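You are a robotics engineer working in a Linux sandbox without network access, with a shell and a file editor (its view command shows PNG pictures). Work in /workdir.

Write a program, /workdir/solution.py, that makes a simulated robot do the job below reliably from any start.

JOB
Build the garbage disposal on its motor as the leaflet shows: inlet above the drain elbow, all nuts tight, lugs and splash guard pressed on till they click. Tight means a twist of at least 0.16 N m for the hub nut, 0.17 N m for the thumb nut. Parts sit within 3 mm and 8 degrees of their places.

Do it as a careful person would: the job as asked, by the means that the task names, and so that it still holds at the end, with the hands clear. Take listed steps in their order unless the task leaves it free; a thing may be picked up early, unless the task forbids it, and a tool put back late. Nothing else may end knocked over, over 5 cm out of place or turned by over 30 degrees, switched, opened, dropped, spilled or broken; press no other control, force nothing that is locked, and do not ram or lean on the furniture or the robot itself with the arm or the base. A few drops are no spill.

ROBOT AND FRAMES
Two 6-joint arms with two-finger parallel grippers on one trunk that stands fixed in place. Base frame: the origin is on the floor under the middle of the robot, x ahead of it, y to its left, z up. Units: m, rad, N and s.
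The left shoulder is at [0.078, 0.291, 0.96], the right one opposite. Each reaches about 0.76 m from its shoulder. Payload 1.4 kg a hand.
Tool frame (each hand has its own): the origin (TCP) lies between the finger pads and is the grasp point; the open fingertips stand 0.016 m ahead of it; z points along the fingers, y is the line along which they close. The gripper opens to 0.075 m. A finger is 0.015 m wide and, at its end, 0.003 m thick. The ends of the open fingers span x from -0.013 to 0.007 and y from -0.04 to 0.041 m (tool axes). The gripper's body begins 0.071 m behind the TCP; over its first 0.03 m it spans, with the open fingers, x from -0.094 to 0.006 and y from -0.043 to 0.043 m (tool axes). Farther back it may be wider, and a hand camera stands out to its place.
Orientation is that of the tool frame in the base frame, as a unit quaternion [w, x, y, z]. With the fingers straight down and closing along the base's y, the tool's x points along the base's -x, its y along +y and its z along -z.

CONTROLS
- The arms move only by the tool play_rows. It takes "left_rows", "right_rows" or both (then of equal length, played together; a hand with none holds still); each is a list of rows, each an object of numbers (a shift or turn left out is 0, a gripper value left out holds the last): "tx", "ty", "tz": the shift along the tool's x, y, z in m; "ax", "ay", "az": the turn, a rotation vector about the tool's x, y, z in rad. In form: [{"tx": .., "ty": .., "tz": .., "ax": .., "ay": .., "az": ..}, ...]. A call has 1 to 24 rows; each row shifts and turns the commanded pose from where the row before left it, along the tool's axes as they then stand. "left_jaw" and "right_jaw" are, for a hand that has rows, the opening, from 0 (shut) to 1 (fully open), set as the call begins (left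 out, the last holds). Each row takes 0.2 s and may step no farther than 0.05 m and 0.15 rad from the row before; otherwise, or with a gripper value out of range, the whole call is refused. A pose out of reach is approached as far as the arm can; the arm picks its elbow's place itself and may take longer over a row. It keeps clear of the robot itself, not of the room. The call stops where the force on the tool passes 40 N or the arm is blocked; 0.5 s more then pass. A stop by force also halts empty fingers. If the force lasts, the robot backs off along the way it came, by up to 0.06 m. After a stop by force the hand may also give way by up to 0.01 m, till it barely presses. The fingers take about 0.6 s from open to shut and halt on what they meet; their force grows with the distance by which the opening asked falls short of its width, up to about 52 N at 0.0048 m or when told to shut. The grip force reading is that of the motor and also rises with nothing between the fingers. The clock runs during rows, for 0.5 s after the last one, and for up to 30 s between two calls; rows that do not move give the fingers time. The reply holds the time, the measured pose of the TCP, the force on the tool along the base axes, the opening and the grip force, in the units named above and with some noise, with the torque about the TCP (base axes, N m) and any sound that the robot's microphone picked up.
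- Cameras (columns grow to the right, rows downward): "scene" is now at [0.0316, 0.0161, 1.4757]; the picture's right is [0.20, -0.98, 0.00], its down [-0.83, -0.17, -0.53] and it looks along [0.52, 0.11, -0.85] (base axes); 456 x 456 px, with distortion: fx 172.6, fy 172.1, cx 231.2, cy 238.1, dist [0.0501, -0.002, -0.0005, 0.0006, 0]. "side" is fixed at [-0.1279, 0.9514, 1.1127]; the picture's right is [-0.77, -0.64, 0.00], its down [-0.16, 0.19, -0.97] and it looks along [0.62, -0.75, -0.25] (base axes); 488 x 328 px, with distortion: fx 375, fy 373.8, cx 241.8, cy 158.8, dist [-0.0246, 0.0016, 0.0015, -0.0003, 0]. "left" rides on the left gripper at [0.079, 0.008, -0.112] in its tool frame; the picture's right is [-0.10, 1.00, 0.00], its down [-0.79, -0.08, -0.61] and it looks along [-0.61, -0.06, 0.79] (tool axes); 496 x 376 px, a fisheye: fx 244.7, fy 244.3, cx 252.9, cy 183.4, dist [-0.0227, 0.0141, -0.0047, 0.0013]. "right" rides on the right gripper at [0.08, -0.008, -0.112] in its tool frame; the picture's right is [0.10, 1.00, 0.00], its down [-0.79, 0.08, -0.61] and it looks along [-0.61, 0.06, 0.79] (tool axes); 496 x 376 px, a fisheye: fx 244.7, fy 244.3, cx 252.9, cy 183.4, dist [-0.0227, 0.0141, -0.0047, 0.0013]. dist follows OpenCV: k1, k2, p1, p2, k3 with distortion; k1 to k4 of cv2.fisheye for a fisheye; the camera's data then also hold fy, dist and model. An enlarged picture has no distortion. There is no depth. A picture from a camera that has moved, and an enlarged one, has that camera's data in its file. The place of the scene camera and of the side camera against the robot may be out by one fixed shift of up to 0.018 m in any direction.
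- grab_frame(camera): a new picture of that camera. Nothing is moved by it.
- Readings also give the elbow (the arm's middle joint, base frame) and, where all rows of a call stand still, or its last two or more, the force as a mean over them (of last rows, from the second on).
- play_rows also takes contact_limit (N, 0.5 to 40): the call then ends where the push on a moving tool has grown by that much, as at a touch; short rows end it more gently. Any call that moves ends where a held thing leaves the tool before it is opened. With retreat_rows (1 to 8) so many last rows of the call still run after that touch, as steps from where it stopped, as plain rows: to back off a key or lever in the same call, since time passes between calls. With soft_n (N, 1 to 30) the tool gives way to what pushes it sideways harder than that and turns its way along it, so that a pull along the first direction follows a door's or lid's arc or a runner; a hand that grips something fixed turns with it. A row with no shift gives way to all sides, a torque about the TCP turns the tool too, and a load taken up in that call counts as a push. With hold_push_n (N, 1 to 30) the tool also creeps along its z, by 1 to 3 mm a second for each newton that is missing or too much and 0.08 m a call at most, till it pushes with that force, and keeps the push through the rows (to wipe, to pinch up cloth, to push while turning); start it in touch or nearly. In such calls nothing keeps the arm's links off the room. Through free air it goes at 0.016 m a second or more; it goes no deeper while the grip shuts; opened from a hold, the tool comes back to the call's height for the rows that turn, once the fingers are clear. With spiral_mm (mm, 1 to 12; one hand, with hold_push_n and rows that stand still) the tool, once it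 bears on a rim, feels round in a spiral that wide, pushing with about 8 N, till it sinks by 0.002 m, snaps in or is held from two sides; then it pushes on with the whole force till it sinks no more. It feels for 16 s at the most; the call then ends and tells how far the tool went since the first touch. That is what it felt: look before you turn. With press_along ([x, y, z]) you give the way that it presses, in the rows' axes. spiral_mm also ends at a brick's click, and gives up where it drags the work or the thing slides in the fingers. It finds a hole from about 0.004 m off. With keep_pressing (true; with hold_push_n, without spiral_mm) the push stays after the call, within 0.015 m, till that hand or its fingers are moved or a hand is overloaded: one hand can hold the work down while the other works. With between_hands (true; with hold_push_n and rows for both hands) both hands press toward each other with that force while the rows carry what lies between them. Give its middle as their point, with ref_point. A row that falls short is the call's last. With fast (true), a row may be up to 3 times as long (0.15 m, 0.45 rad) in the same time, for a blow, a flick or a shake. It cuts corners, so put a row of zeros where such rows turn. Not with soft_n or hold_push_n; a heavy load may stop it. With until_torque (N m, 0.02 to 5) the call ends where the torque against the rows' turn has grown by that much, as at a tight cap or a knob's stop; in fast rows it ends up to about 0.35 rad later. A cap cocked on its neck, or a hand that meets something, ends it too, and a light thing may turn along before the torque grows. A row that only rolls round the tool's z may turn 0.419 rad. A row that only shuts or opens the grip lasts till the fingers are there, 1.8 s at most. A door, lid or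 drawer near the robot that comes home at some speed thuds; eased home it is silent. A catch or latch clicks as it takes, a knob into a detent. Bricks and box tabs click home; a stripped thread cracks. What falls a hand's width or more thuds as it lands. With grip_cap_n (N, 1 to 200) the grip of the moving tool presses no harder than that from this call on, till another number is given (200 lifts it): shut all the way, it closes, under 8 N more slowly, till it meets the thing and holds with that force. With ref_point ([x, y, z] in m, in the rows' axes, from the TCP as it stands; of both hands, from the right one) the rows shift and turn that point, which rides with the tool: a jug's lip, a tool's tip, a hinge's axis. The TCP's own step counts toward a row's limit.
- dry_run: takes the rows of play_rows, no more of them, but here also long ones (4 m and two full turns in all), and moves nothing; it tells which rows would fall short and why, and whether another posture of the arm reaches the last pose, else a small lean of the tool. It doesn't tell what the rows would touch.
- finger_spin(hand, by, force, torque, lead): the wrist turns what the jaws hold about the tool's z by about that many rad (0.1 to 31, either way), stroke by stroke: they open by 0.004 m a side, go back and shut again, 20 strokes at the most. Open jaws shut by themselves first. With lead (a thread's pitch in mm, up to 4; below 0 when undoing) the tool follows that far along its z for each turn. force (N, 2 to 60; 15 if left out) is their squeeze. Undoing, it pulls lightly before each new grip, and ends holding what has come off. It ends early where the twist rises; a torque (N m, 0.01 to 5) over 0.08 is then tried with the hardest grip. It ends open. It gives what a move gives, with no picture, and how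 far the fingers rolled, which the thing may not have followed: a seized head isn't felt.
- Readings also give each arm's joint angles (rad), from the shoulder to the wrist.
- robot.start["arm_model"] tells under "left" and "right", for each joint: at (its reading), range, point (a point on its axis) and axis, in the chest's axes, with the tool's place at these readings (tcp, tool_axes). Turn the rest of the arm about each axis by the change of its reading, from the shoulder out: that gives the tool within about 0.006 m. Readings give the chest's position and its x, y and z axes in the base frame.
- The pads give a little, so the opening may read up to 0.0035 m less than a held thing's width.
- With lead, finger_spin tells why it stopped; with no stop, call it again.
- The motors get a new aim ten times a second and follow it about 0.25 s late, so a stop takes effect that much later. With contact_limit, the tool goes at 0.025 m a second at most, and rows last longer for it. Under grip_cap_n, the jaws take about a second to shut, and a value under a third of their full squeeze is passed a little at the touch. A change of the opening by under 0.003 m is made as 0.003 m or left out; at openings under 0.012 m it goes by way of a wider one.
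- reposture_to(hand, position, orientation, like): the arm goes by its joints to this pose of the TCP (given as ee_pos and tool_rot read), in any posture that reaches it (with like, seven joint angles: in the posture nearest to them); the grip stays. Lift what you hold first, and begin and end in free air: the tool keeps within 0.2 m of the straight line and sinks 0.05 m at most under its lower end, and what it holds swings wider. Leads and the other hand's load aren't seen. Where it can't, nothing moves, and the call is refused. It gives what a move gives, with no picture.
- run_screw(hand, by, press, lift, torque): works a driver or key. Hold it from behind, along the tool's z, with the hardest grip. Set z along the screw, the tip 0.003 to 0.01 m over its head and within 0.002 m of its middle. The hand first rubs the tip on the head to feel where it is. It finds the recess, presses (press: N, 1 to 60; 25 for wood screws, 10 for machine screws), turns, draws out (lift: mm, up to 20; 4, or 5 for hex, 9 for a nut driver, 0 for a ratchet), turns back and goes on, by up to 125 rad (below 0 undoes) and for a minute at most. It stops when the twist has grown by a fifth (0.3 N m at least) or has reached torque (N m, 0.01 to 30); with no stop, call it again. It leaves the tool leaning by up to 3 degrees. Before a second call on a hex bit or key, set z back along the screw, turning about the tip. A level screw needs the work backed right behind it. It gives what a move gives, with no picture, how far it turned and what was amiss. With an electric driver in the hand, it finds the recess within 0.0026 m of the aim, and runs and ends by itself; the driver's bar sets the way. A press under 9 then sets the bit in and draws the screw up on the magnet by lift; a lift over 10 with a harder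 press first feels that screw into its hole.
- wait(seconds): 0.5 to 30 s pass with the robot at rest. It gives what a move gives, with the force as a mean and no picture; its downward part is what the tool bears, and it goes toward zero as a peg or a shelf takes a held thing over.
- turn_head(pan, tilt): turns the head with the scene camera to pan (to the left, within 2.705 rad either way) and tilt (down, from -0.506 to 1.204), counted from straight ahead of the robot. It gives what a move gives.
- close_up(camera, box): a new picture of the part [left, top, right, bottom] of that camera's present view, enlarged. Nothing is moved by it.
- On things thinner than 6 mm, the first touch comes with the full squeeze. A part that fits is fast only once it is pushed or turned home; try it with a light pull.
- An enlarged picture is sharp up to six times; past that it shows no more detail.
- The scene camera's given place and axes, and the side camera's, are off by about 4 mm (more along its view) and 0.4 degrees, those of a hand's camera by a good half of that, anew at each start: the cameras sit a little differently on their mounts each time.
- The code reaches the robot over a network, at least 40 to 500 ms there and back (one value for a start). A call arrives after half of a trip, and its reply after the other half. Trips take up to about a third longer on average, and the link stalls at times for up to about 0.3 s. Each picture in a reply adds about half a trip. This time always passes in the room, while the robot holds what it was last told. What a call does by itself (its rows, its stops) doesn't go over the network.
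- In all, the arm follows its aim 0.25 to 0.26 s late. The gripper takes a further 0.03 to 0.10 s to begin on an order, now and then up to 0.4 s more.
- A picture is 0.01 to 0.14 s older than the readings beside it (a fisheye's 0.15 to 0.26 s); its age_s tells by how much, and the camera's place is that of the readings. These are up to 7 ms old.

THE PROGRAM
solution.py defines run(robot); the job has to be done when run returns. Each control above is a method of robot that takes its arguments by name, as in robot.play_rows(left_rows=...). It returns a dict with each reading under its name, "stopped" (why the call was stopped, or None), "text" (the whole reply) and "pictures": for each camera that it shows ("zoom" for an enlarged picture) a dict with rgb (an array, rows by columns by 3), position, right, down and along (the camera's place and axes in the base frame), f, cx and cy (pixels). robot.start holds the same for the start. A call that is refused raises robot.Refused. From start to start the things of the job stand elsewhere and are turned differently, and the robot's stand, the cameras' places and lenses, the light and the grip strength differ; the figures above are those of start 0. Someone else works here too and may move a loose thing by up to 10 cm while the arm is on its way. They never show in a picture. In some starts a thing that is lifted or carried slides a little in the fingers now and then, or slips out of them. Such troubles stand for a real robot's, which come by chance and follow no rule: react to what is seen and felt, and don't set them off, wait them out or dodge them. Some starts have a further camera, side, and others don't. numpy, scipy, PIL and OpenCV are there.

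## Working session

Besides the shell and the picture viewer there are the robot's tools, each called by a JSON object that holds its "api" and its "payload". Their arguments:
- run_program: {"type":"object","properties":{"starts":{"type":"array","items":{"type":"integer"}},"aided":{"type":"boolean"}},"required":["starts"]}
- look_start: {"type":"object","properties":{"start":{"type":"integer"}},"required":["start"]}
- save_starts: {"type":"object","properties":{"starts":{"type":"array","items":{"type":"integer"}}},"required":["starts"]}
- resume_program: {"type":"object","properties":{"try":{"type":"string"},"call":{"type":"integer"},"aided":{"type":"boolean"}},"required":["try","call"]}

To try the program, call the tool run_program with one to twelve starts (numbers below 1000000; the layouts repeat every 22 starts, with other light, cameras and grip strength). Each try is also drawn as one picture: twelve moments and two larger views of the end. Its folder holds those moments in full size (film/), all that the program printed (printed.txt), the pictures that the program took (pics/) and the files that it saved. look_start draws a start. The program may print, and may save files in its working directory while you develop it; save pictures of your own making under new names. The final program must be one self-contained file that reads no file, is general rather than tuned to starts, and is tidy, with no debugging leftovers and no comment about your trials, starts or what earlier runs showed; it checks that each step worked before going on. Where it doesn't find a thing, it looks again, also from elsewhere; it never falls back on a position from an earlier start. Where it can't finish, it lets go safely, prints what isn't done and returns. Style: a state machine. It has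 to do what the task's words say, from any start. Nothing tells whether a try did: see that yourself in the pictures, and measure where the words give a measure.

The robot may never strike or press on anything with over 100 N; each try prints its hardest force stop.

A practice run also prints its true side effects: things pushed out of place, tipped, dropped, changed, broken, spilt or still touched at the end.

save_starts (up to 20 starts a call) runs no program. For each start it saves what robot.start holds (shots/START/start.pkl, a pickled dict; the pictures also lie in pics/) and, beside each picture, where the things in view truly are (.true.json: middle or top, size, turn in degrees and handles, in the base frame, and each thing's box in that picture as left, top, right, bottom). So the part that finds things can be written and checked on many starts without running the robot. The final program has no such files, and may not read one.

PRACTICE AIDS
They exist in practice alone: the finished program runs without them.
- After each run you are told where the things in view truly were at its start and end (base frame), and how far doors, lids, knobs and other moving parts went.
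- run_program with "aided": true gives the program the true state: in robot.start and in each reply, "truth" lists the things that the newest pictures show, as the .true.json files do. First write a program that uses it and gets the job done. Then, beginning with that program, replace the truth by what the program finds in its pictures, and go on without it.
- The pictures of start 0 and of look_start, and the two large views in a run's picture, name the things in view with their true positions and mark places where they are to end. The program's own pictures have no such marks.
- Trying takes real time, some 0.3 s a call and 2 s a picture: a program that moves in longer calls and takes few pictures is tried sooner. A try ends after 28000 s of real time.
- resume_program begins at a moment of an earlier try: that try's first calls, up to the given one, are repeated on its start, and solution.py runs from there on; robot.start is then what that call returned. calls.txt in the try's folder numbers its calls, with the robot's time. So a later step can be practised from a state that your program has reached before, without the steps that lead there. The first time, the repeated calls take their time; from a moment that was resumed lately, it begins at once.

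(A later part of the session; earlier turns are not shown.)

View /workdir/runs/049_start127/film.png

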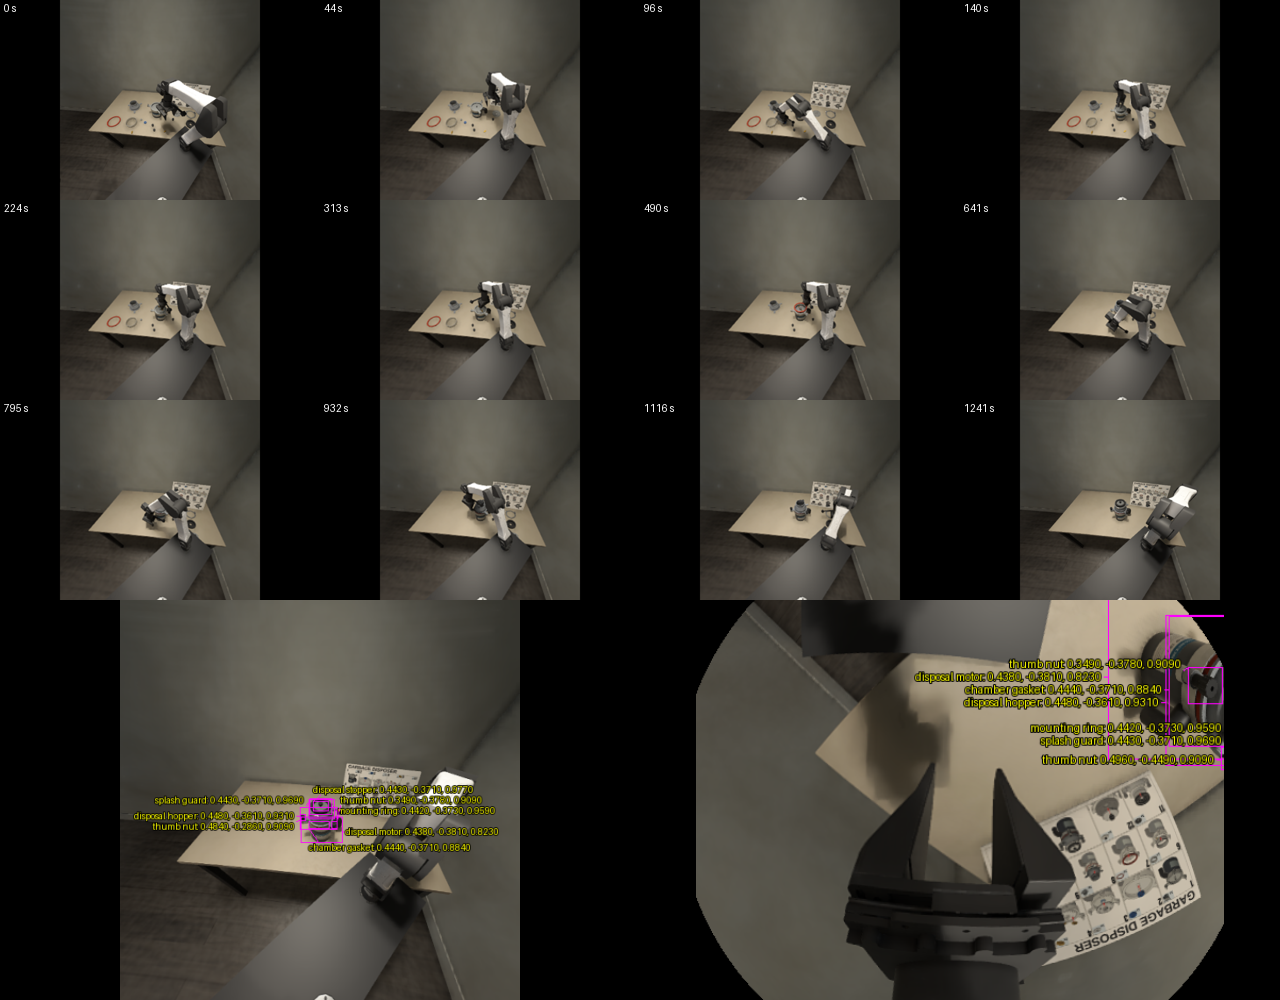

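{"api": "run_program", "payload": {"starts": [111,128,130,131], "aided": false}}

```text
start 111: the program ran to its end; ended at 1470 s after 774 calls; force stops 0; side effects: none; picture: runs/050_start111/film.png
truly, at the start (base frame, m): disposal motor middle [0.545, 0.089, 0.823], turned -90.0 degrees; shaft seal middle [0.326, 0.177, 0.745], turned 61.0 degrees; turntable middle [0.586, -0.106, 0.748], turned 171.0 degrees; grind ring middle [0.359, 0.296, 0.756], turned 167.0 degrees; chamber gasket middle [0.419, 0.481, 0.744], turned -95.0 degrees; disposal hopper middle [0.627, 0.346, 0.782], turned 168.0 degrees; mounting ring middle [0.649, -0.296, 0.748], turned 89.0 degrees; disposal stopper middle [0.403, -0.122, 0.755], turned 66.0 degrees; swivel lug middle [0.421, 0.143, 0.745], turned 116.0 degrees; swivel lug middle [0.377, 0.082, 0.745], turned -91.0 degrees; hub nut middle [0.481, 0.284, 0.746], turned -45.0 degrees; thumb nut middle [0.36, -0.243, 0.754], turned -84.0 degrees; thumb nut middle [0.316, -0.078, 0.754], turned -113.0 degrees; thumb nut middle [0.393, -0.201, 0.754], turned 95.0 degrees; splash guard middle [0.497, -0.265, 0.75], turned -145.0 degrees
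truly, at the end (base frame, m): disposal motor middle [0.365, -0.058, 0.823], turned -77.0 degrees; shaft seal middle [0.363, -0.047, 0.871], turned 37.0 degrees; turntable middle [0.362, -0.047, 0.884], turned -141.0 degrees; grind ring middle [0.363, -0.046, 0.882], turned 103.0 degrees; chamber gasket middle [0.363, -0.046, 0.884], turned -172.0 degrees; disposal hopper middle [0.359, -0.035, 0.931], turned -77.0 degrees; mounting ring middle [0.364, -0.044, 0.959], turned 133.0 degrees; disposal stopper middle [0.362, -0.047, 0.977], turned 66.0 degrees; swivel lug middle [0.388, -0.026, 0.886], turned 39.0 degrees; swivel lug middle [0.337, -0.068, 0.886], turned -141.0 degrees; hub nut middle [0.363, -0.047, 0.898], turned -102.0 degrees; thumb nut middle [0.453, -0.074, 0.909], turned -52.0 degrees; thumb nut middle [0.341, 0.045, 0.909], turned 178.0 degrees; thumb nut middle [0.295, -0.111, 0.909], turned -109.0 degrees; splash guard middle [0.362, -0.046, 0.969], turned -121.0 degrees
Setback: the left arm stopped in row 5 (left hand): the held thing left the tool; the commanded pose is now the measured one.
The disposal is built.

start 128: the program ran to its end; ended at 1438 s after 669 calls; force stops 0; side effects: none; picture: runs/050_start128/film.png
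truly, at the start (base frame, m): disposal motor middle [0.491, -0.16, 0.823], turned -90.0 degrees; shaft seal middle [0.324, -0.052, 0.745], turned -116.0 degrees; turntable middle [0.505, -0.358, 0.748], turned 91.0 degrees; grind ring middle [0.302, 0.057, 0.756], turned -2.0 degrees; chamber gasket middle [0.314, 0.244, 0.744], turned -48.0 degrees; disposal hopper middle [0.614, 0.17, 0.782], turned 142.0 degrees; mounting ring middle [0.539, -0.521, 0.748], turned 177.0 degrees; disposal stopper middle [0.316, -0.253, 0.755], turned -70.0 degrees; swivel lug middle [0.453, 0.061, 0.745], turned 12.0 degrees; swivel lug middle [0.656, -0.158, 0.745], turned -118.0 degrees; hub nut middle [0.308, -0.549, 0.746], turned -175.0 degrees; thumb nut middle [0.311, -0.416, 0.754], turned 64.0 degrees; thumb nut middle [0.397, -0.011, 0.754], turned -164.0 degrees; thumb nut middle [0.279, -0.481, 0.754], turned 39.0 degrees; splash guard middle [0.406, -0.497, 0.75], turned -87.0 degrees
truly, at the end (base frame, m): disposal motor middle [0.457, -0.169, 0.823], turned -98.0 degrees; shaft seal middle [0.458, -0.158, 0.871], turned -144.0 degrees; turntable middle [0.458, -0.158, 0.884], turned -176.0 degrees; grind ring middle [0.459, -0.159, 0.882], turned -45.0 degrees; chamber gasket middle [0.459, -0.159, 0.884], turned -107.0 degrees; disposal hopper middle [0.46, -0.147, 0.931], turned -98.0 degrees; mounting ring middle [0.457, -0.156, 0.959], turned -128.0 degrees; disposal stopper middle [0.458, -0.158, 0.977], turned -6.0 degrees; swivel lug middle [0.425, -0.16, 0.886], turned 2.0 degrees; swivel lug middle [0.491, -0.156, 0.886], turned -174.0 degrees; hub nut middle [0.458, -0.158, 0.898], turned -116.0 degrees; thumb nut middle [0.371, -0.194, 0.909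], turned 92.0 degrees; thumb nut middle [0.533, -0.216, 0.909], turned 176.0 degrees; thumb nut middle [0.471, -0.065, 0.909], turned 54.0 degrees; splash guard middle [0.458, -0.159, 0.969], turned -36.0 degrees
The disposal is built.

start 130: the program ran to its end; ended at 1443 s after 825 calls; force stops 0; side effects: none; picture: runs/050_start130/film.png
truly, at the start (base frame, m): disposal motor middle [0.558, 0.072, 0.823], turned -88.0 degrees; shaft seal middle [0.365, 0.164, 0.745], turned 34.0 degrees; turntable middle [0.606, -0.117, 0.748], turned -90.0 degrees; grind ring middle [0.4, 0.31, 0.756], turned -98.0 degrees; chamber gasket middle [0.389, 0.543, 0.744], turned -130.0 degrees; disposal hopper middle [0.618, 0.407, 0.782], turned -73.0 degrees; mounting ring middle [0.615, -0.282, 0.748], turned -14.0 degrees; disposal stopper middle [0.387, -0.146, 0.755], turned -75.0 degrees; swivel lug middle [0.665, 0.227, 0.745], turned 133.0 degrees; swivel lug middle [0.308, 0.115, 0.745], turned -86.0 degrees; hub nut middle [0.501, -0.106, 0.746], turned 57.0 degrees; thumb nut middle [0.416, 0.094, 0.754], turned 137.0 degrees; thumb nut middle [0.364, -0.314, 0.754], turned 123.0 degrees; thumb nut middle [0.332, 0.024, 0.754], turned -150.0 degrees; splash guard middle [0.462, -0.396, 0.75], turned -70.0 degrees
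truly, at the end (base frame, m): disposal motor middle [0.394, -0.032, 0.823], turned -87.0 degrees; shaft seal middle [0.393, -0.021, 0.871], turned 18.0 degrees; turntable middle [0.393, -0.021, 0.884], turned -135.0 degrees; grind ring middle [0.393, -0.022, 0.882], turned -172.0 degrees; chamber gasket middle [0.393, -0.021, 0.884], turned 163.0 degrees; disposal hopper middle [0.392, -0.01, 0.931], turned -87.0 degrees; mounting ring middle [0.392, -0.023, 0.959], turned 3.0 degrees; disposal stopper middle [0.393, -0.021, 0.977], turned -69.0 degrees; swivel lug middle [0.37, -0.044, 0.886], turned 47.0 degrees; swivel lug middle [0.416, 0.003, 0.886], turned -135.0 degrees; hub nut middle [0.393, -0.021, 0.898], turned -16.0 degrees; thumb nut middle [0.477, -0.063, 0.909], turned 99.0 degrees; thumb nut middle [0.314, -0.073, 0.909], turned 132.0 degrees; thumb nut middle [0.388, 0.073, 0.909], turned -175.0 degrees; splash guard middle [0.393, -0.021, 0.969], turned -20.0 degrees
Setback: the lug is not where it was.
Setback: something is in the way of the right hand.
The disposal is built.

start 131: the program ran to its end; ended at 1278 s after 750 calls; force stops 0; side effects: none; picture: runs/050_start131/film.png
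truly, at the start (base frame, m): disposal motor middle [0.484, -0.287, 0.823], turned -135.0 degrees; shaft seal middle [0.296, -0.145, 0.745], turned 42.0 degrees; turntable middle [0.406, -0.469, 0.748], turned -135.0 degrees; grind ring middle [0.517, -0.009, 0.756], turned -133.0 degrees; chamber gasket middle [0.671, 0.119, 0.744], turned 49.0 degrees; disposal hopper middle [0.748, -0.207, 0.782], turned -147.0 degrees; mounting ring middle [0.267, -0.612, 0.748], turned 145.0 degrees; disposal stopper middle [0.235, -0.345, 0.755], turned 57.0 degrees; swivel lug middle [0.285, -0.276, 0.745], turned -8.0 degrees; swivel lug middle [0.33, -0.357, 0.745], turned 127.0 degrees; hub nut middle [0.249, -0.211, 0.746], turned 104.0 degrees; thumb nut middle [0.577, -0.125, 0.754], turned -150.0 degrees; thumb nut middle [0.418, -0.112, 0.754], turned -114.0 degrees; thumb nut middle [0.353, -0.195, 0.754], turned 45.0 degrees; splash guard middle [0.138, -0.521, 0.75], turned 63.0 degrees; disposal leaflet middle [0.523, -0.618, 0.873], turned -134.0 degrees
truly, at the end (base frame, m): disposal motor middle [0.469, -0.287, 0.823], turned -129.0 degrees; shaft seal middle [0.476, -0.278, 0.871], turned 2.0 degrees; grind ring middle [0.476, -0.278, 0.882], turned -144.0 degrees; chamber gasket middle [0.477, -0.279, 0.884], turned -5.0 degrees; disposal hopper middle [0.483, -0.269, 0.931], turned -129.0 degrees; mounting ring middle [0.476, -0.275, 0.959], turned -158.0 degrees; disposal stopper middle [0.477, -0.278, 0.977], turned 155.0 degrees; swivel lug middle [0.443, -0.281, 0.886], turned 4.0 degrees; swivel lug middle [0.509, -0.276, 0.886], turned -175.0 degrees; hub nut middle [0.476, -0.278, 0.898], turned -20.0 degrees; thumb nut middle [0.535, -0.205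, 0.909], turned 129.0 degrees; thumb nut middle [0.51, -0.366, 0.909], turned -131.0 degrees; thumb nut middle [0.383, -0.264, 0.909], turned -12.0 degrees; splash guard middle [0.476, -0.278, 0.969], turned 87.0 degrees
Setback: the lug is not where it was.
The disposal is built.
```

```bash
cd /workdir; cmp solution.py /tmp/final_v1.py && echo unchanged; cat m.sh; ls runs/050_start130/pics | tail -12; ls runs/050_start130/film; python3 - <<'EOF'
import re
for run in ['049_start127','050_start130']:
    L=[l.split() for l in open('/workdir/runs/%s/calls.txt'%run)]
    print(run,[ (L[i][0],L[i][1],L[i][3], round(float(L[i][1])-float(L[i-1][1]),1)) for i in range(1,len(L)) if L[i][3] not in ('play_rows','grab_frame','close_up')])
    import os
    print([f for f in sorted(os.listdir('/workdir/runs/%s/pics'%run)) if 'scene' in f and f.endswith('png')])
EOF
```

```text
unchanged
#!/bin/bash
# m.sh COLS SIZE RUN:CALL ... -> view/a.jpg
cd /workdir; python3 - "$@" <<'P'
import sys,glob,cv2,numpy as np
c,S=int(sys.argv[1]),int(sys.argv[2]);ims=[];run=None
for a in sys.argv[3:]:
    if ':' in a: run,a=a.split(':')
    r,s=run.split('_')
    for f in sorted(glob.glob(f'runs/{r}_start{s}/ov/{int(a):04d}_*.jpg')):
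        im=cv2.imread(f);k=S/max(im.shape[:2]);im=cv2.resize(im,None,fx=k,fy=k,interpolation=cv2.INTER_AREA if k<1 else cv2.INTER_CUBIC)
        o=np.zeros((S,S,3),np.uint8);o[:im.shape[0],:im.shape[1]]=im[:S,:S];cv2.putText(o,s+' '+f.split('/')[-1][:-4],(3,15),0,.5,(0,255,255),1);ims.append(o)
ims+=[0*ims[0]]*(-len(ims)%c)
cv2.imwrite('view/a.jpg',np.vstack([np.hstack(ims[i:i+c]) for i in range(0,len(ims),c)]))
P
869_zoom.json
869_zoom.png
871_zoom.json
871_zoom.png
873_zoom.json
873_zoom.png
875_zoom.json
875_zoom.png
876_zoom.json
876_zoom.png
882_zoom.json
882_zoom.png
00_0s.png
01_51s.png
02_93s.png
03_148s.png
04_236s.png
05_354s.png
06_467s.png
07_650s.png
08_805s.png
09_1000s.png
10_1171s.png
11_1443s.png
049_start127 []
['000_scene.png', '005_scene.png', '018_scene.png', '364_scene.png', '391_scene.png', '616_scene.png']
050_start130 []
['000_scene.png', '006_scene.png', '019_scene.png', '262_scene.png', '307_scene.png']
```

View /workdir/runs/050_start130/film.png

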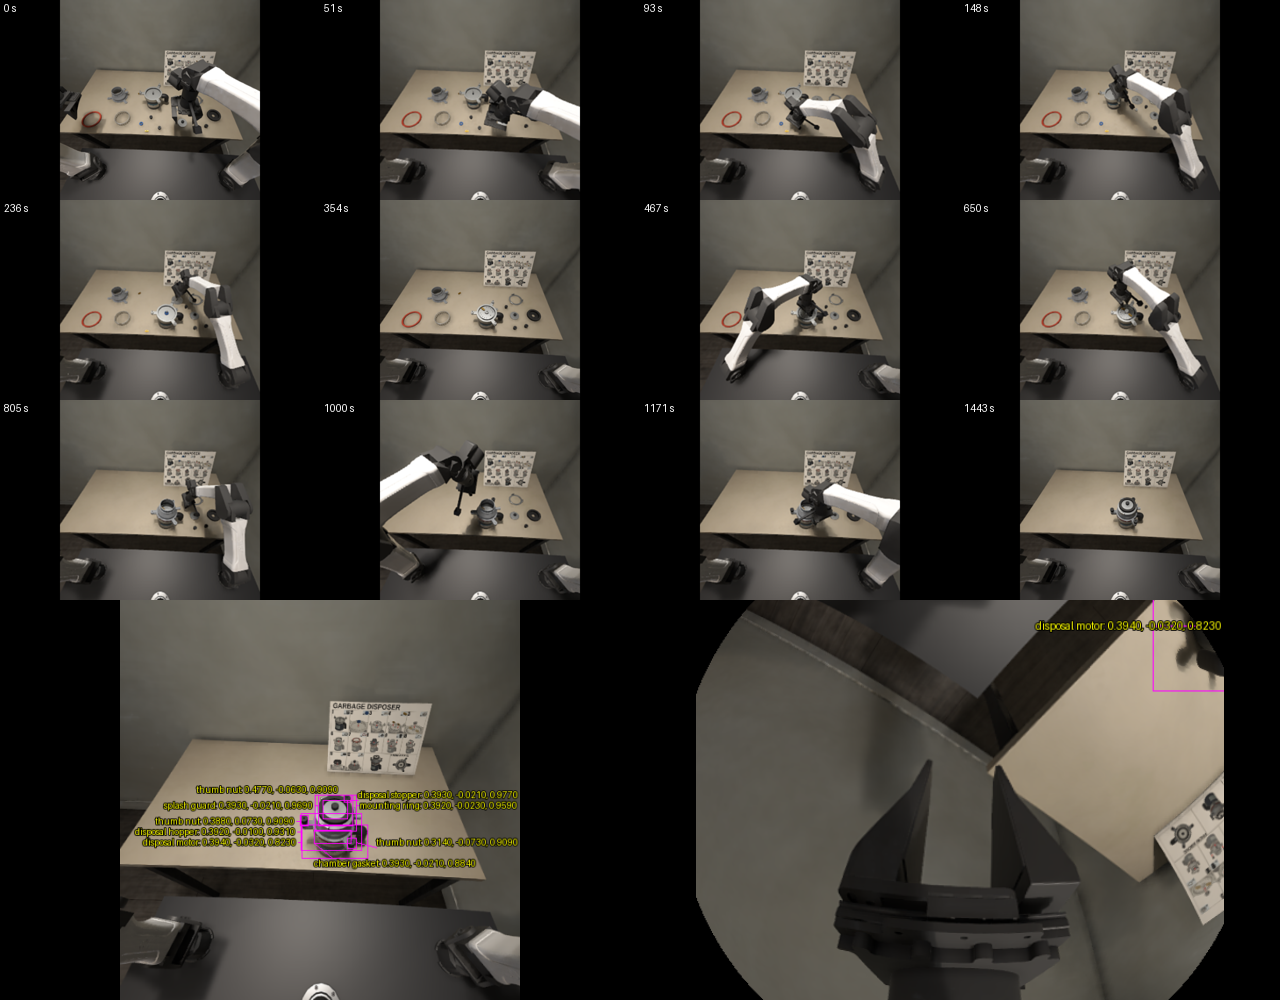

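```bash
cd /workdir; python3 - <<'EOF'
import os,cv2,numpy as np
def pics(run): 
    d='/workdir/runs/%s/pics/'%run
    return [d+f for f in sorted(os.listdir(d),key=lambda f:int(f.split('_')[0])) if f.endswith('png')]
def tile(f,S=260):
    im=cv2.imread(f);k=S/max(im.shape[:2]);im=cv2.resize(im,None,fx=k,fy=k,interpolation=cv2.INTER_AREA)
    o=np.zeros((S,S,3),np.uint8);o[:im.shape[0],:im.shape[1]]=im[:S,:S]
    cv2.putText(o,f.split('/')[-3][-3:]+' '+f.split('/')[-1][:-4],(3,15),0,.5,(0,255,255),1);return o
rows=[]
for run,n in (('049_start127',391),('050_start130',307)):
    P=pics(run);i=[k for k,f in enumerate(P) if f.endswith('/%03d_scene.png'%n)][0]
    rows.append(np.hstack([tile(f) for f in P[i-4:i+2]]))
for run in ('048_start118','050_start131'):
    P=[f for f in pics(run) if 'zoom' in f]
    idx=np.linspace(0.40*len(P),0.99*len(P),6).astype(int)
    rows.append(np.hstack([tile(P[k]) for k in idx]))
cv2.imwrite('view/a.jpg',np.vstack(rows))
EOF
```

```text
(no output)
```

View /workdir/view/a.jpg

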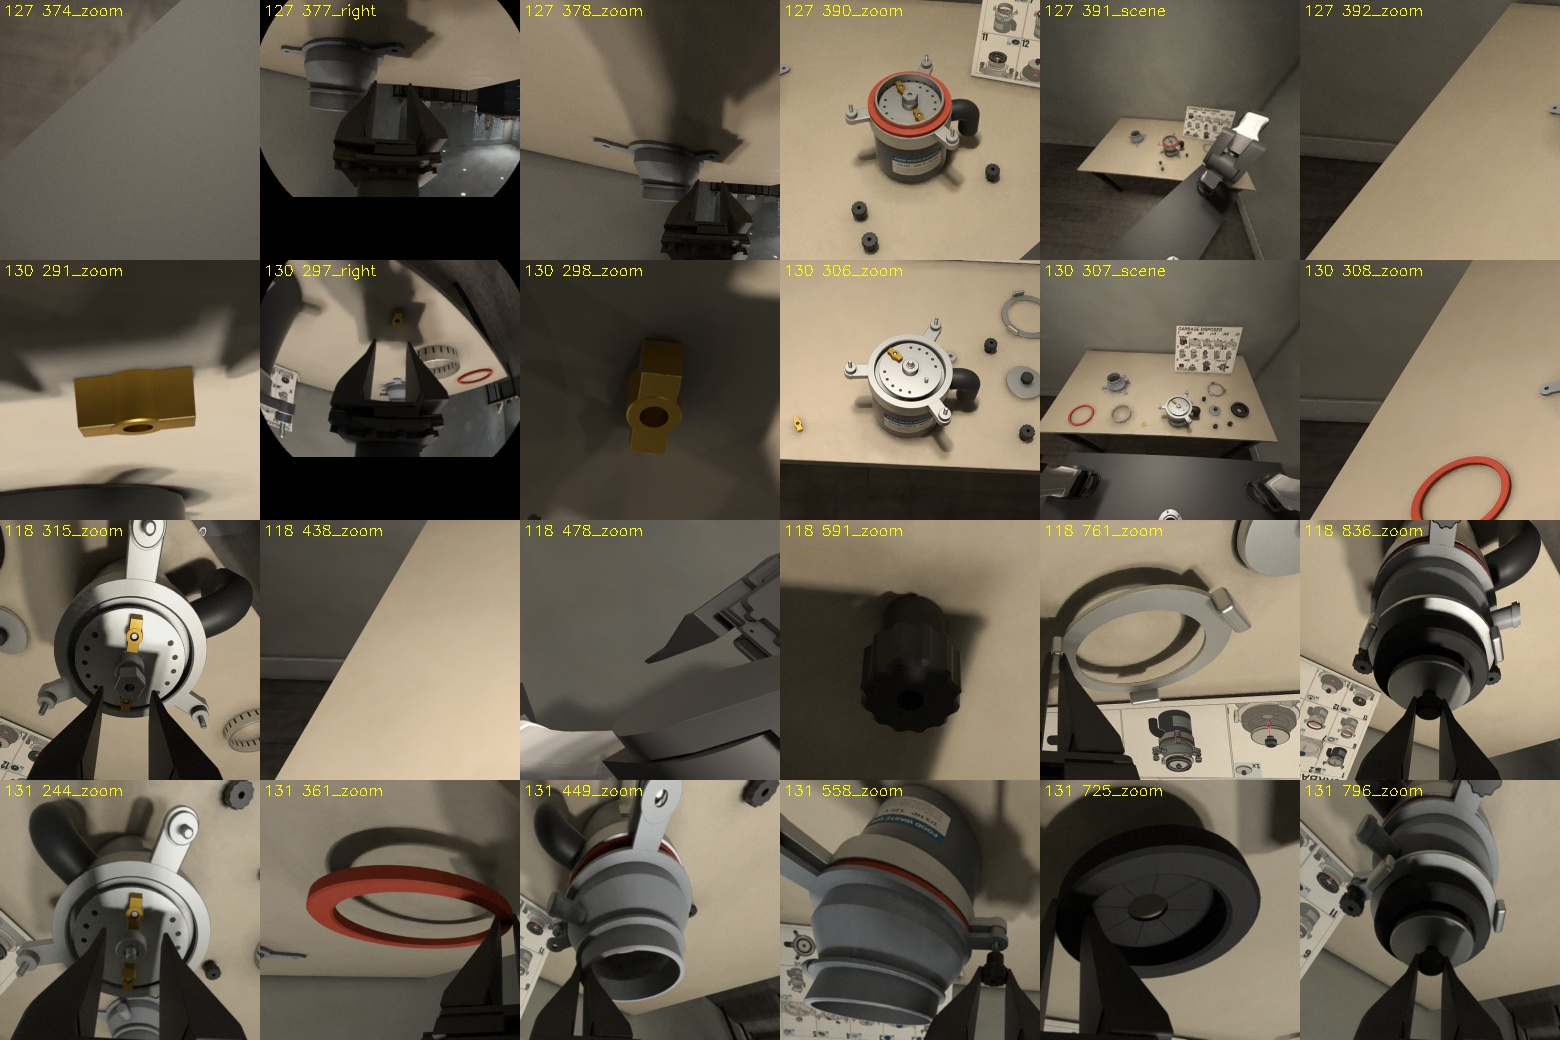

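```bash
cd /workdir; for d in runs/048* runs/049* runs/050*; do cmp -s solution.py $d/solution.py && echo -n "same " || echo -n "DIFFERENT "; done; echo; grep -n "^import\|^from" solution.py; echo "-- file access / debug:"; grep -n -E "\bopen\(|np\.load|pickle|imread|imwrite|truth|note\(|shot\(|DBG|time\.sleep" solution.py; echo "-- prints:"; grep -n "print(" solution.py; echo "-- comments:"; grep -n "#" solution.py; echo "-- words on trials:"; grep -n -i -E "trial|earlier run|start [0-9]|layout|practice|debug|todo" solution.py; echo "-- setbacks in the 12 tries:"; cat runs/048*/printed.txt runs/049*/printed.txt runs/050*/printed.txt | sed 's/in row [0-9]*//' | sort | uniq -c; grep -l "left the tool" runs/048*/printed.txt runs/049*/printed.txt runs/050*/printed.txt
```

```text
same same same same same same same same same same same same 
7:import contextlib
8:import copy
9:import functools
10:import itertools
12:import cv2
13:import numpy as np
14:from scipy.spatial.transform import Rotation
-- file access / debug:
792:        """The angles to be read with the hand truly at T, and the reach left to spare, as read and in truth."""
-- prints:
2243:                print('Setback: %s.' % fault)
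2599:        print('Not done: %s.' % ', '.join(left) if left else 'The disposal is built.')
-- comments:
24:# ---------------------------------------------------------------- poses
129:# ---------------------------------------------------------------- meshes
199:# ---------------------------------------------------------------- the shapes of the parts (mm, standing on z = 0)
267:# A finger, from its base to its tip: z, then x of the back and the front, then y of the inner and the outer face.
290:# ---------------------------------------------------------------- how the parts are handled
419:# ---------------------------------------------------------------- pictures
516:# ---------------------------------------------------------------- fitting meshes to pictures
706:# ---------------------------------------------------------------- arm geometry
835:# ---------------------------------------------------------------- one arm with its hand and camera
892:    # ---- moving
973:    # ---- seeing
1026:# ---------------------------------------------------------------- keeping clear
1181:# ---------------------------------------------------------------- choosing grips
1301:# ---------------------------------------------------------------- where to build
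1457:# ---------------------------------------------------------------- finding things
1741:# ---------------------------------------------------------------- handling things
1766:    # ---- getting about
1800:    # ---- finding things
1879:    # ---- seeing with the hand
1949:    # ---- taking and leaving
2036:# ---------------------------------------------------------------- fitting parts
2227:# ---------------------------------------------------------------- the state machine
-- words on trials:
-- setbacks in the 12 tries:
      2 Setback: something is in the way of the right hand.
      1 Setback: the hopper is not as handy as it seemed.
      5 Setback: the left arm stopped  (left hand): the held thing left the tool; the commanded pose is now the measured one.
      2 Setback: the lug is not where it was.
      1 Setback: the mounting ring is not where it was.
      1 Setback: the thumb nut is not where it was.
     12 The disposal is built.
runs/048_start118/printed.txt
runs/048_start120/printed.txt
runs/049_start129/printed.txt
runs/050_start111/printed.txt
```

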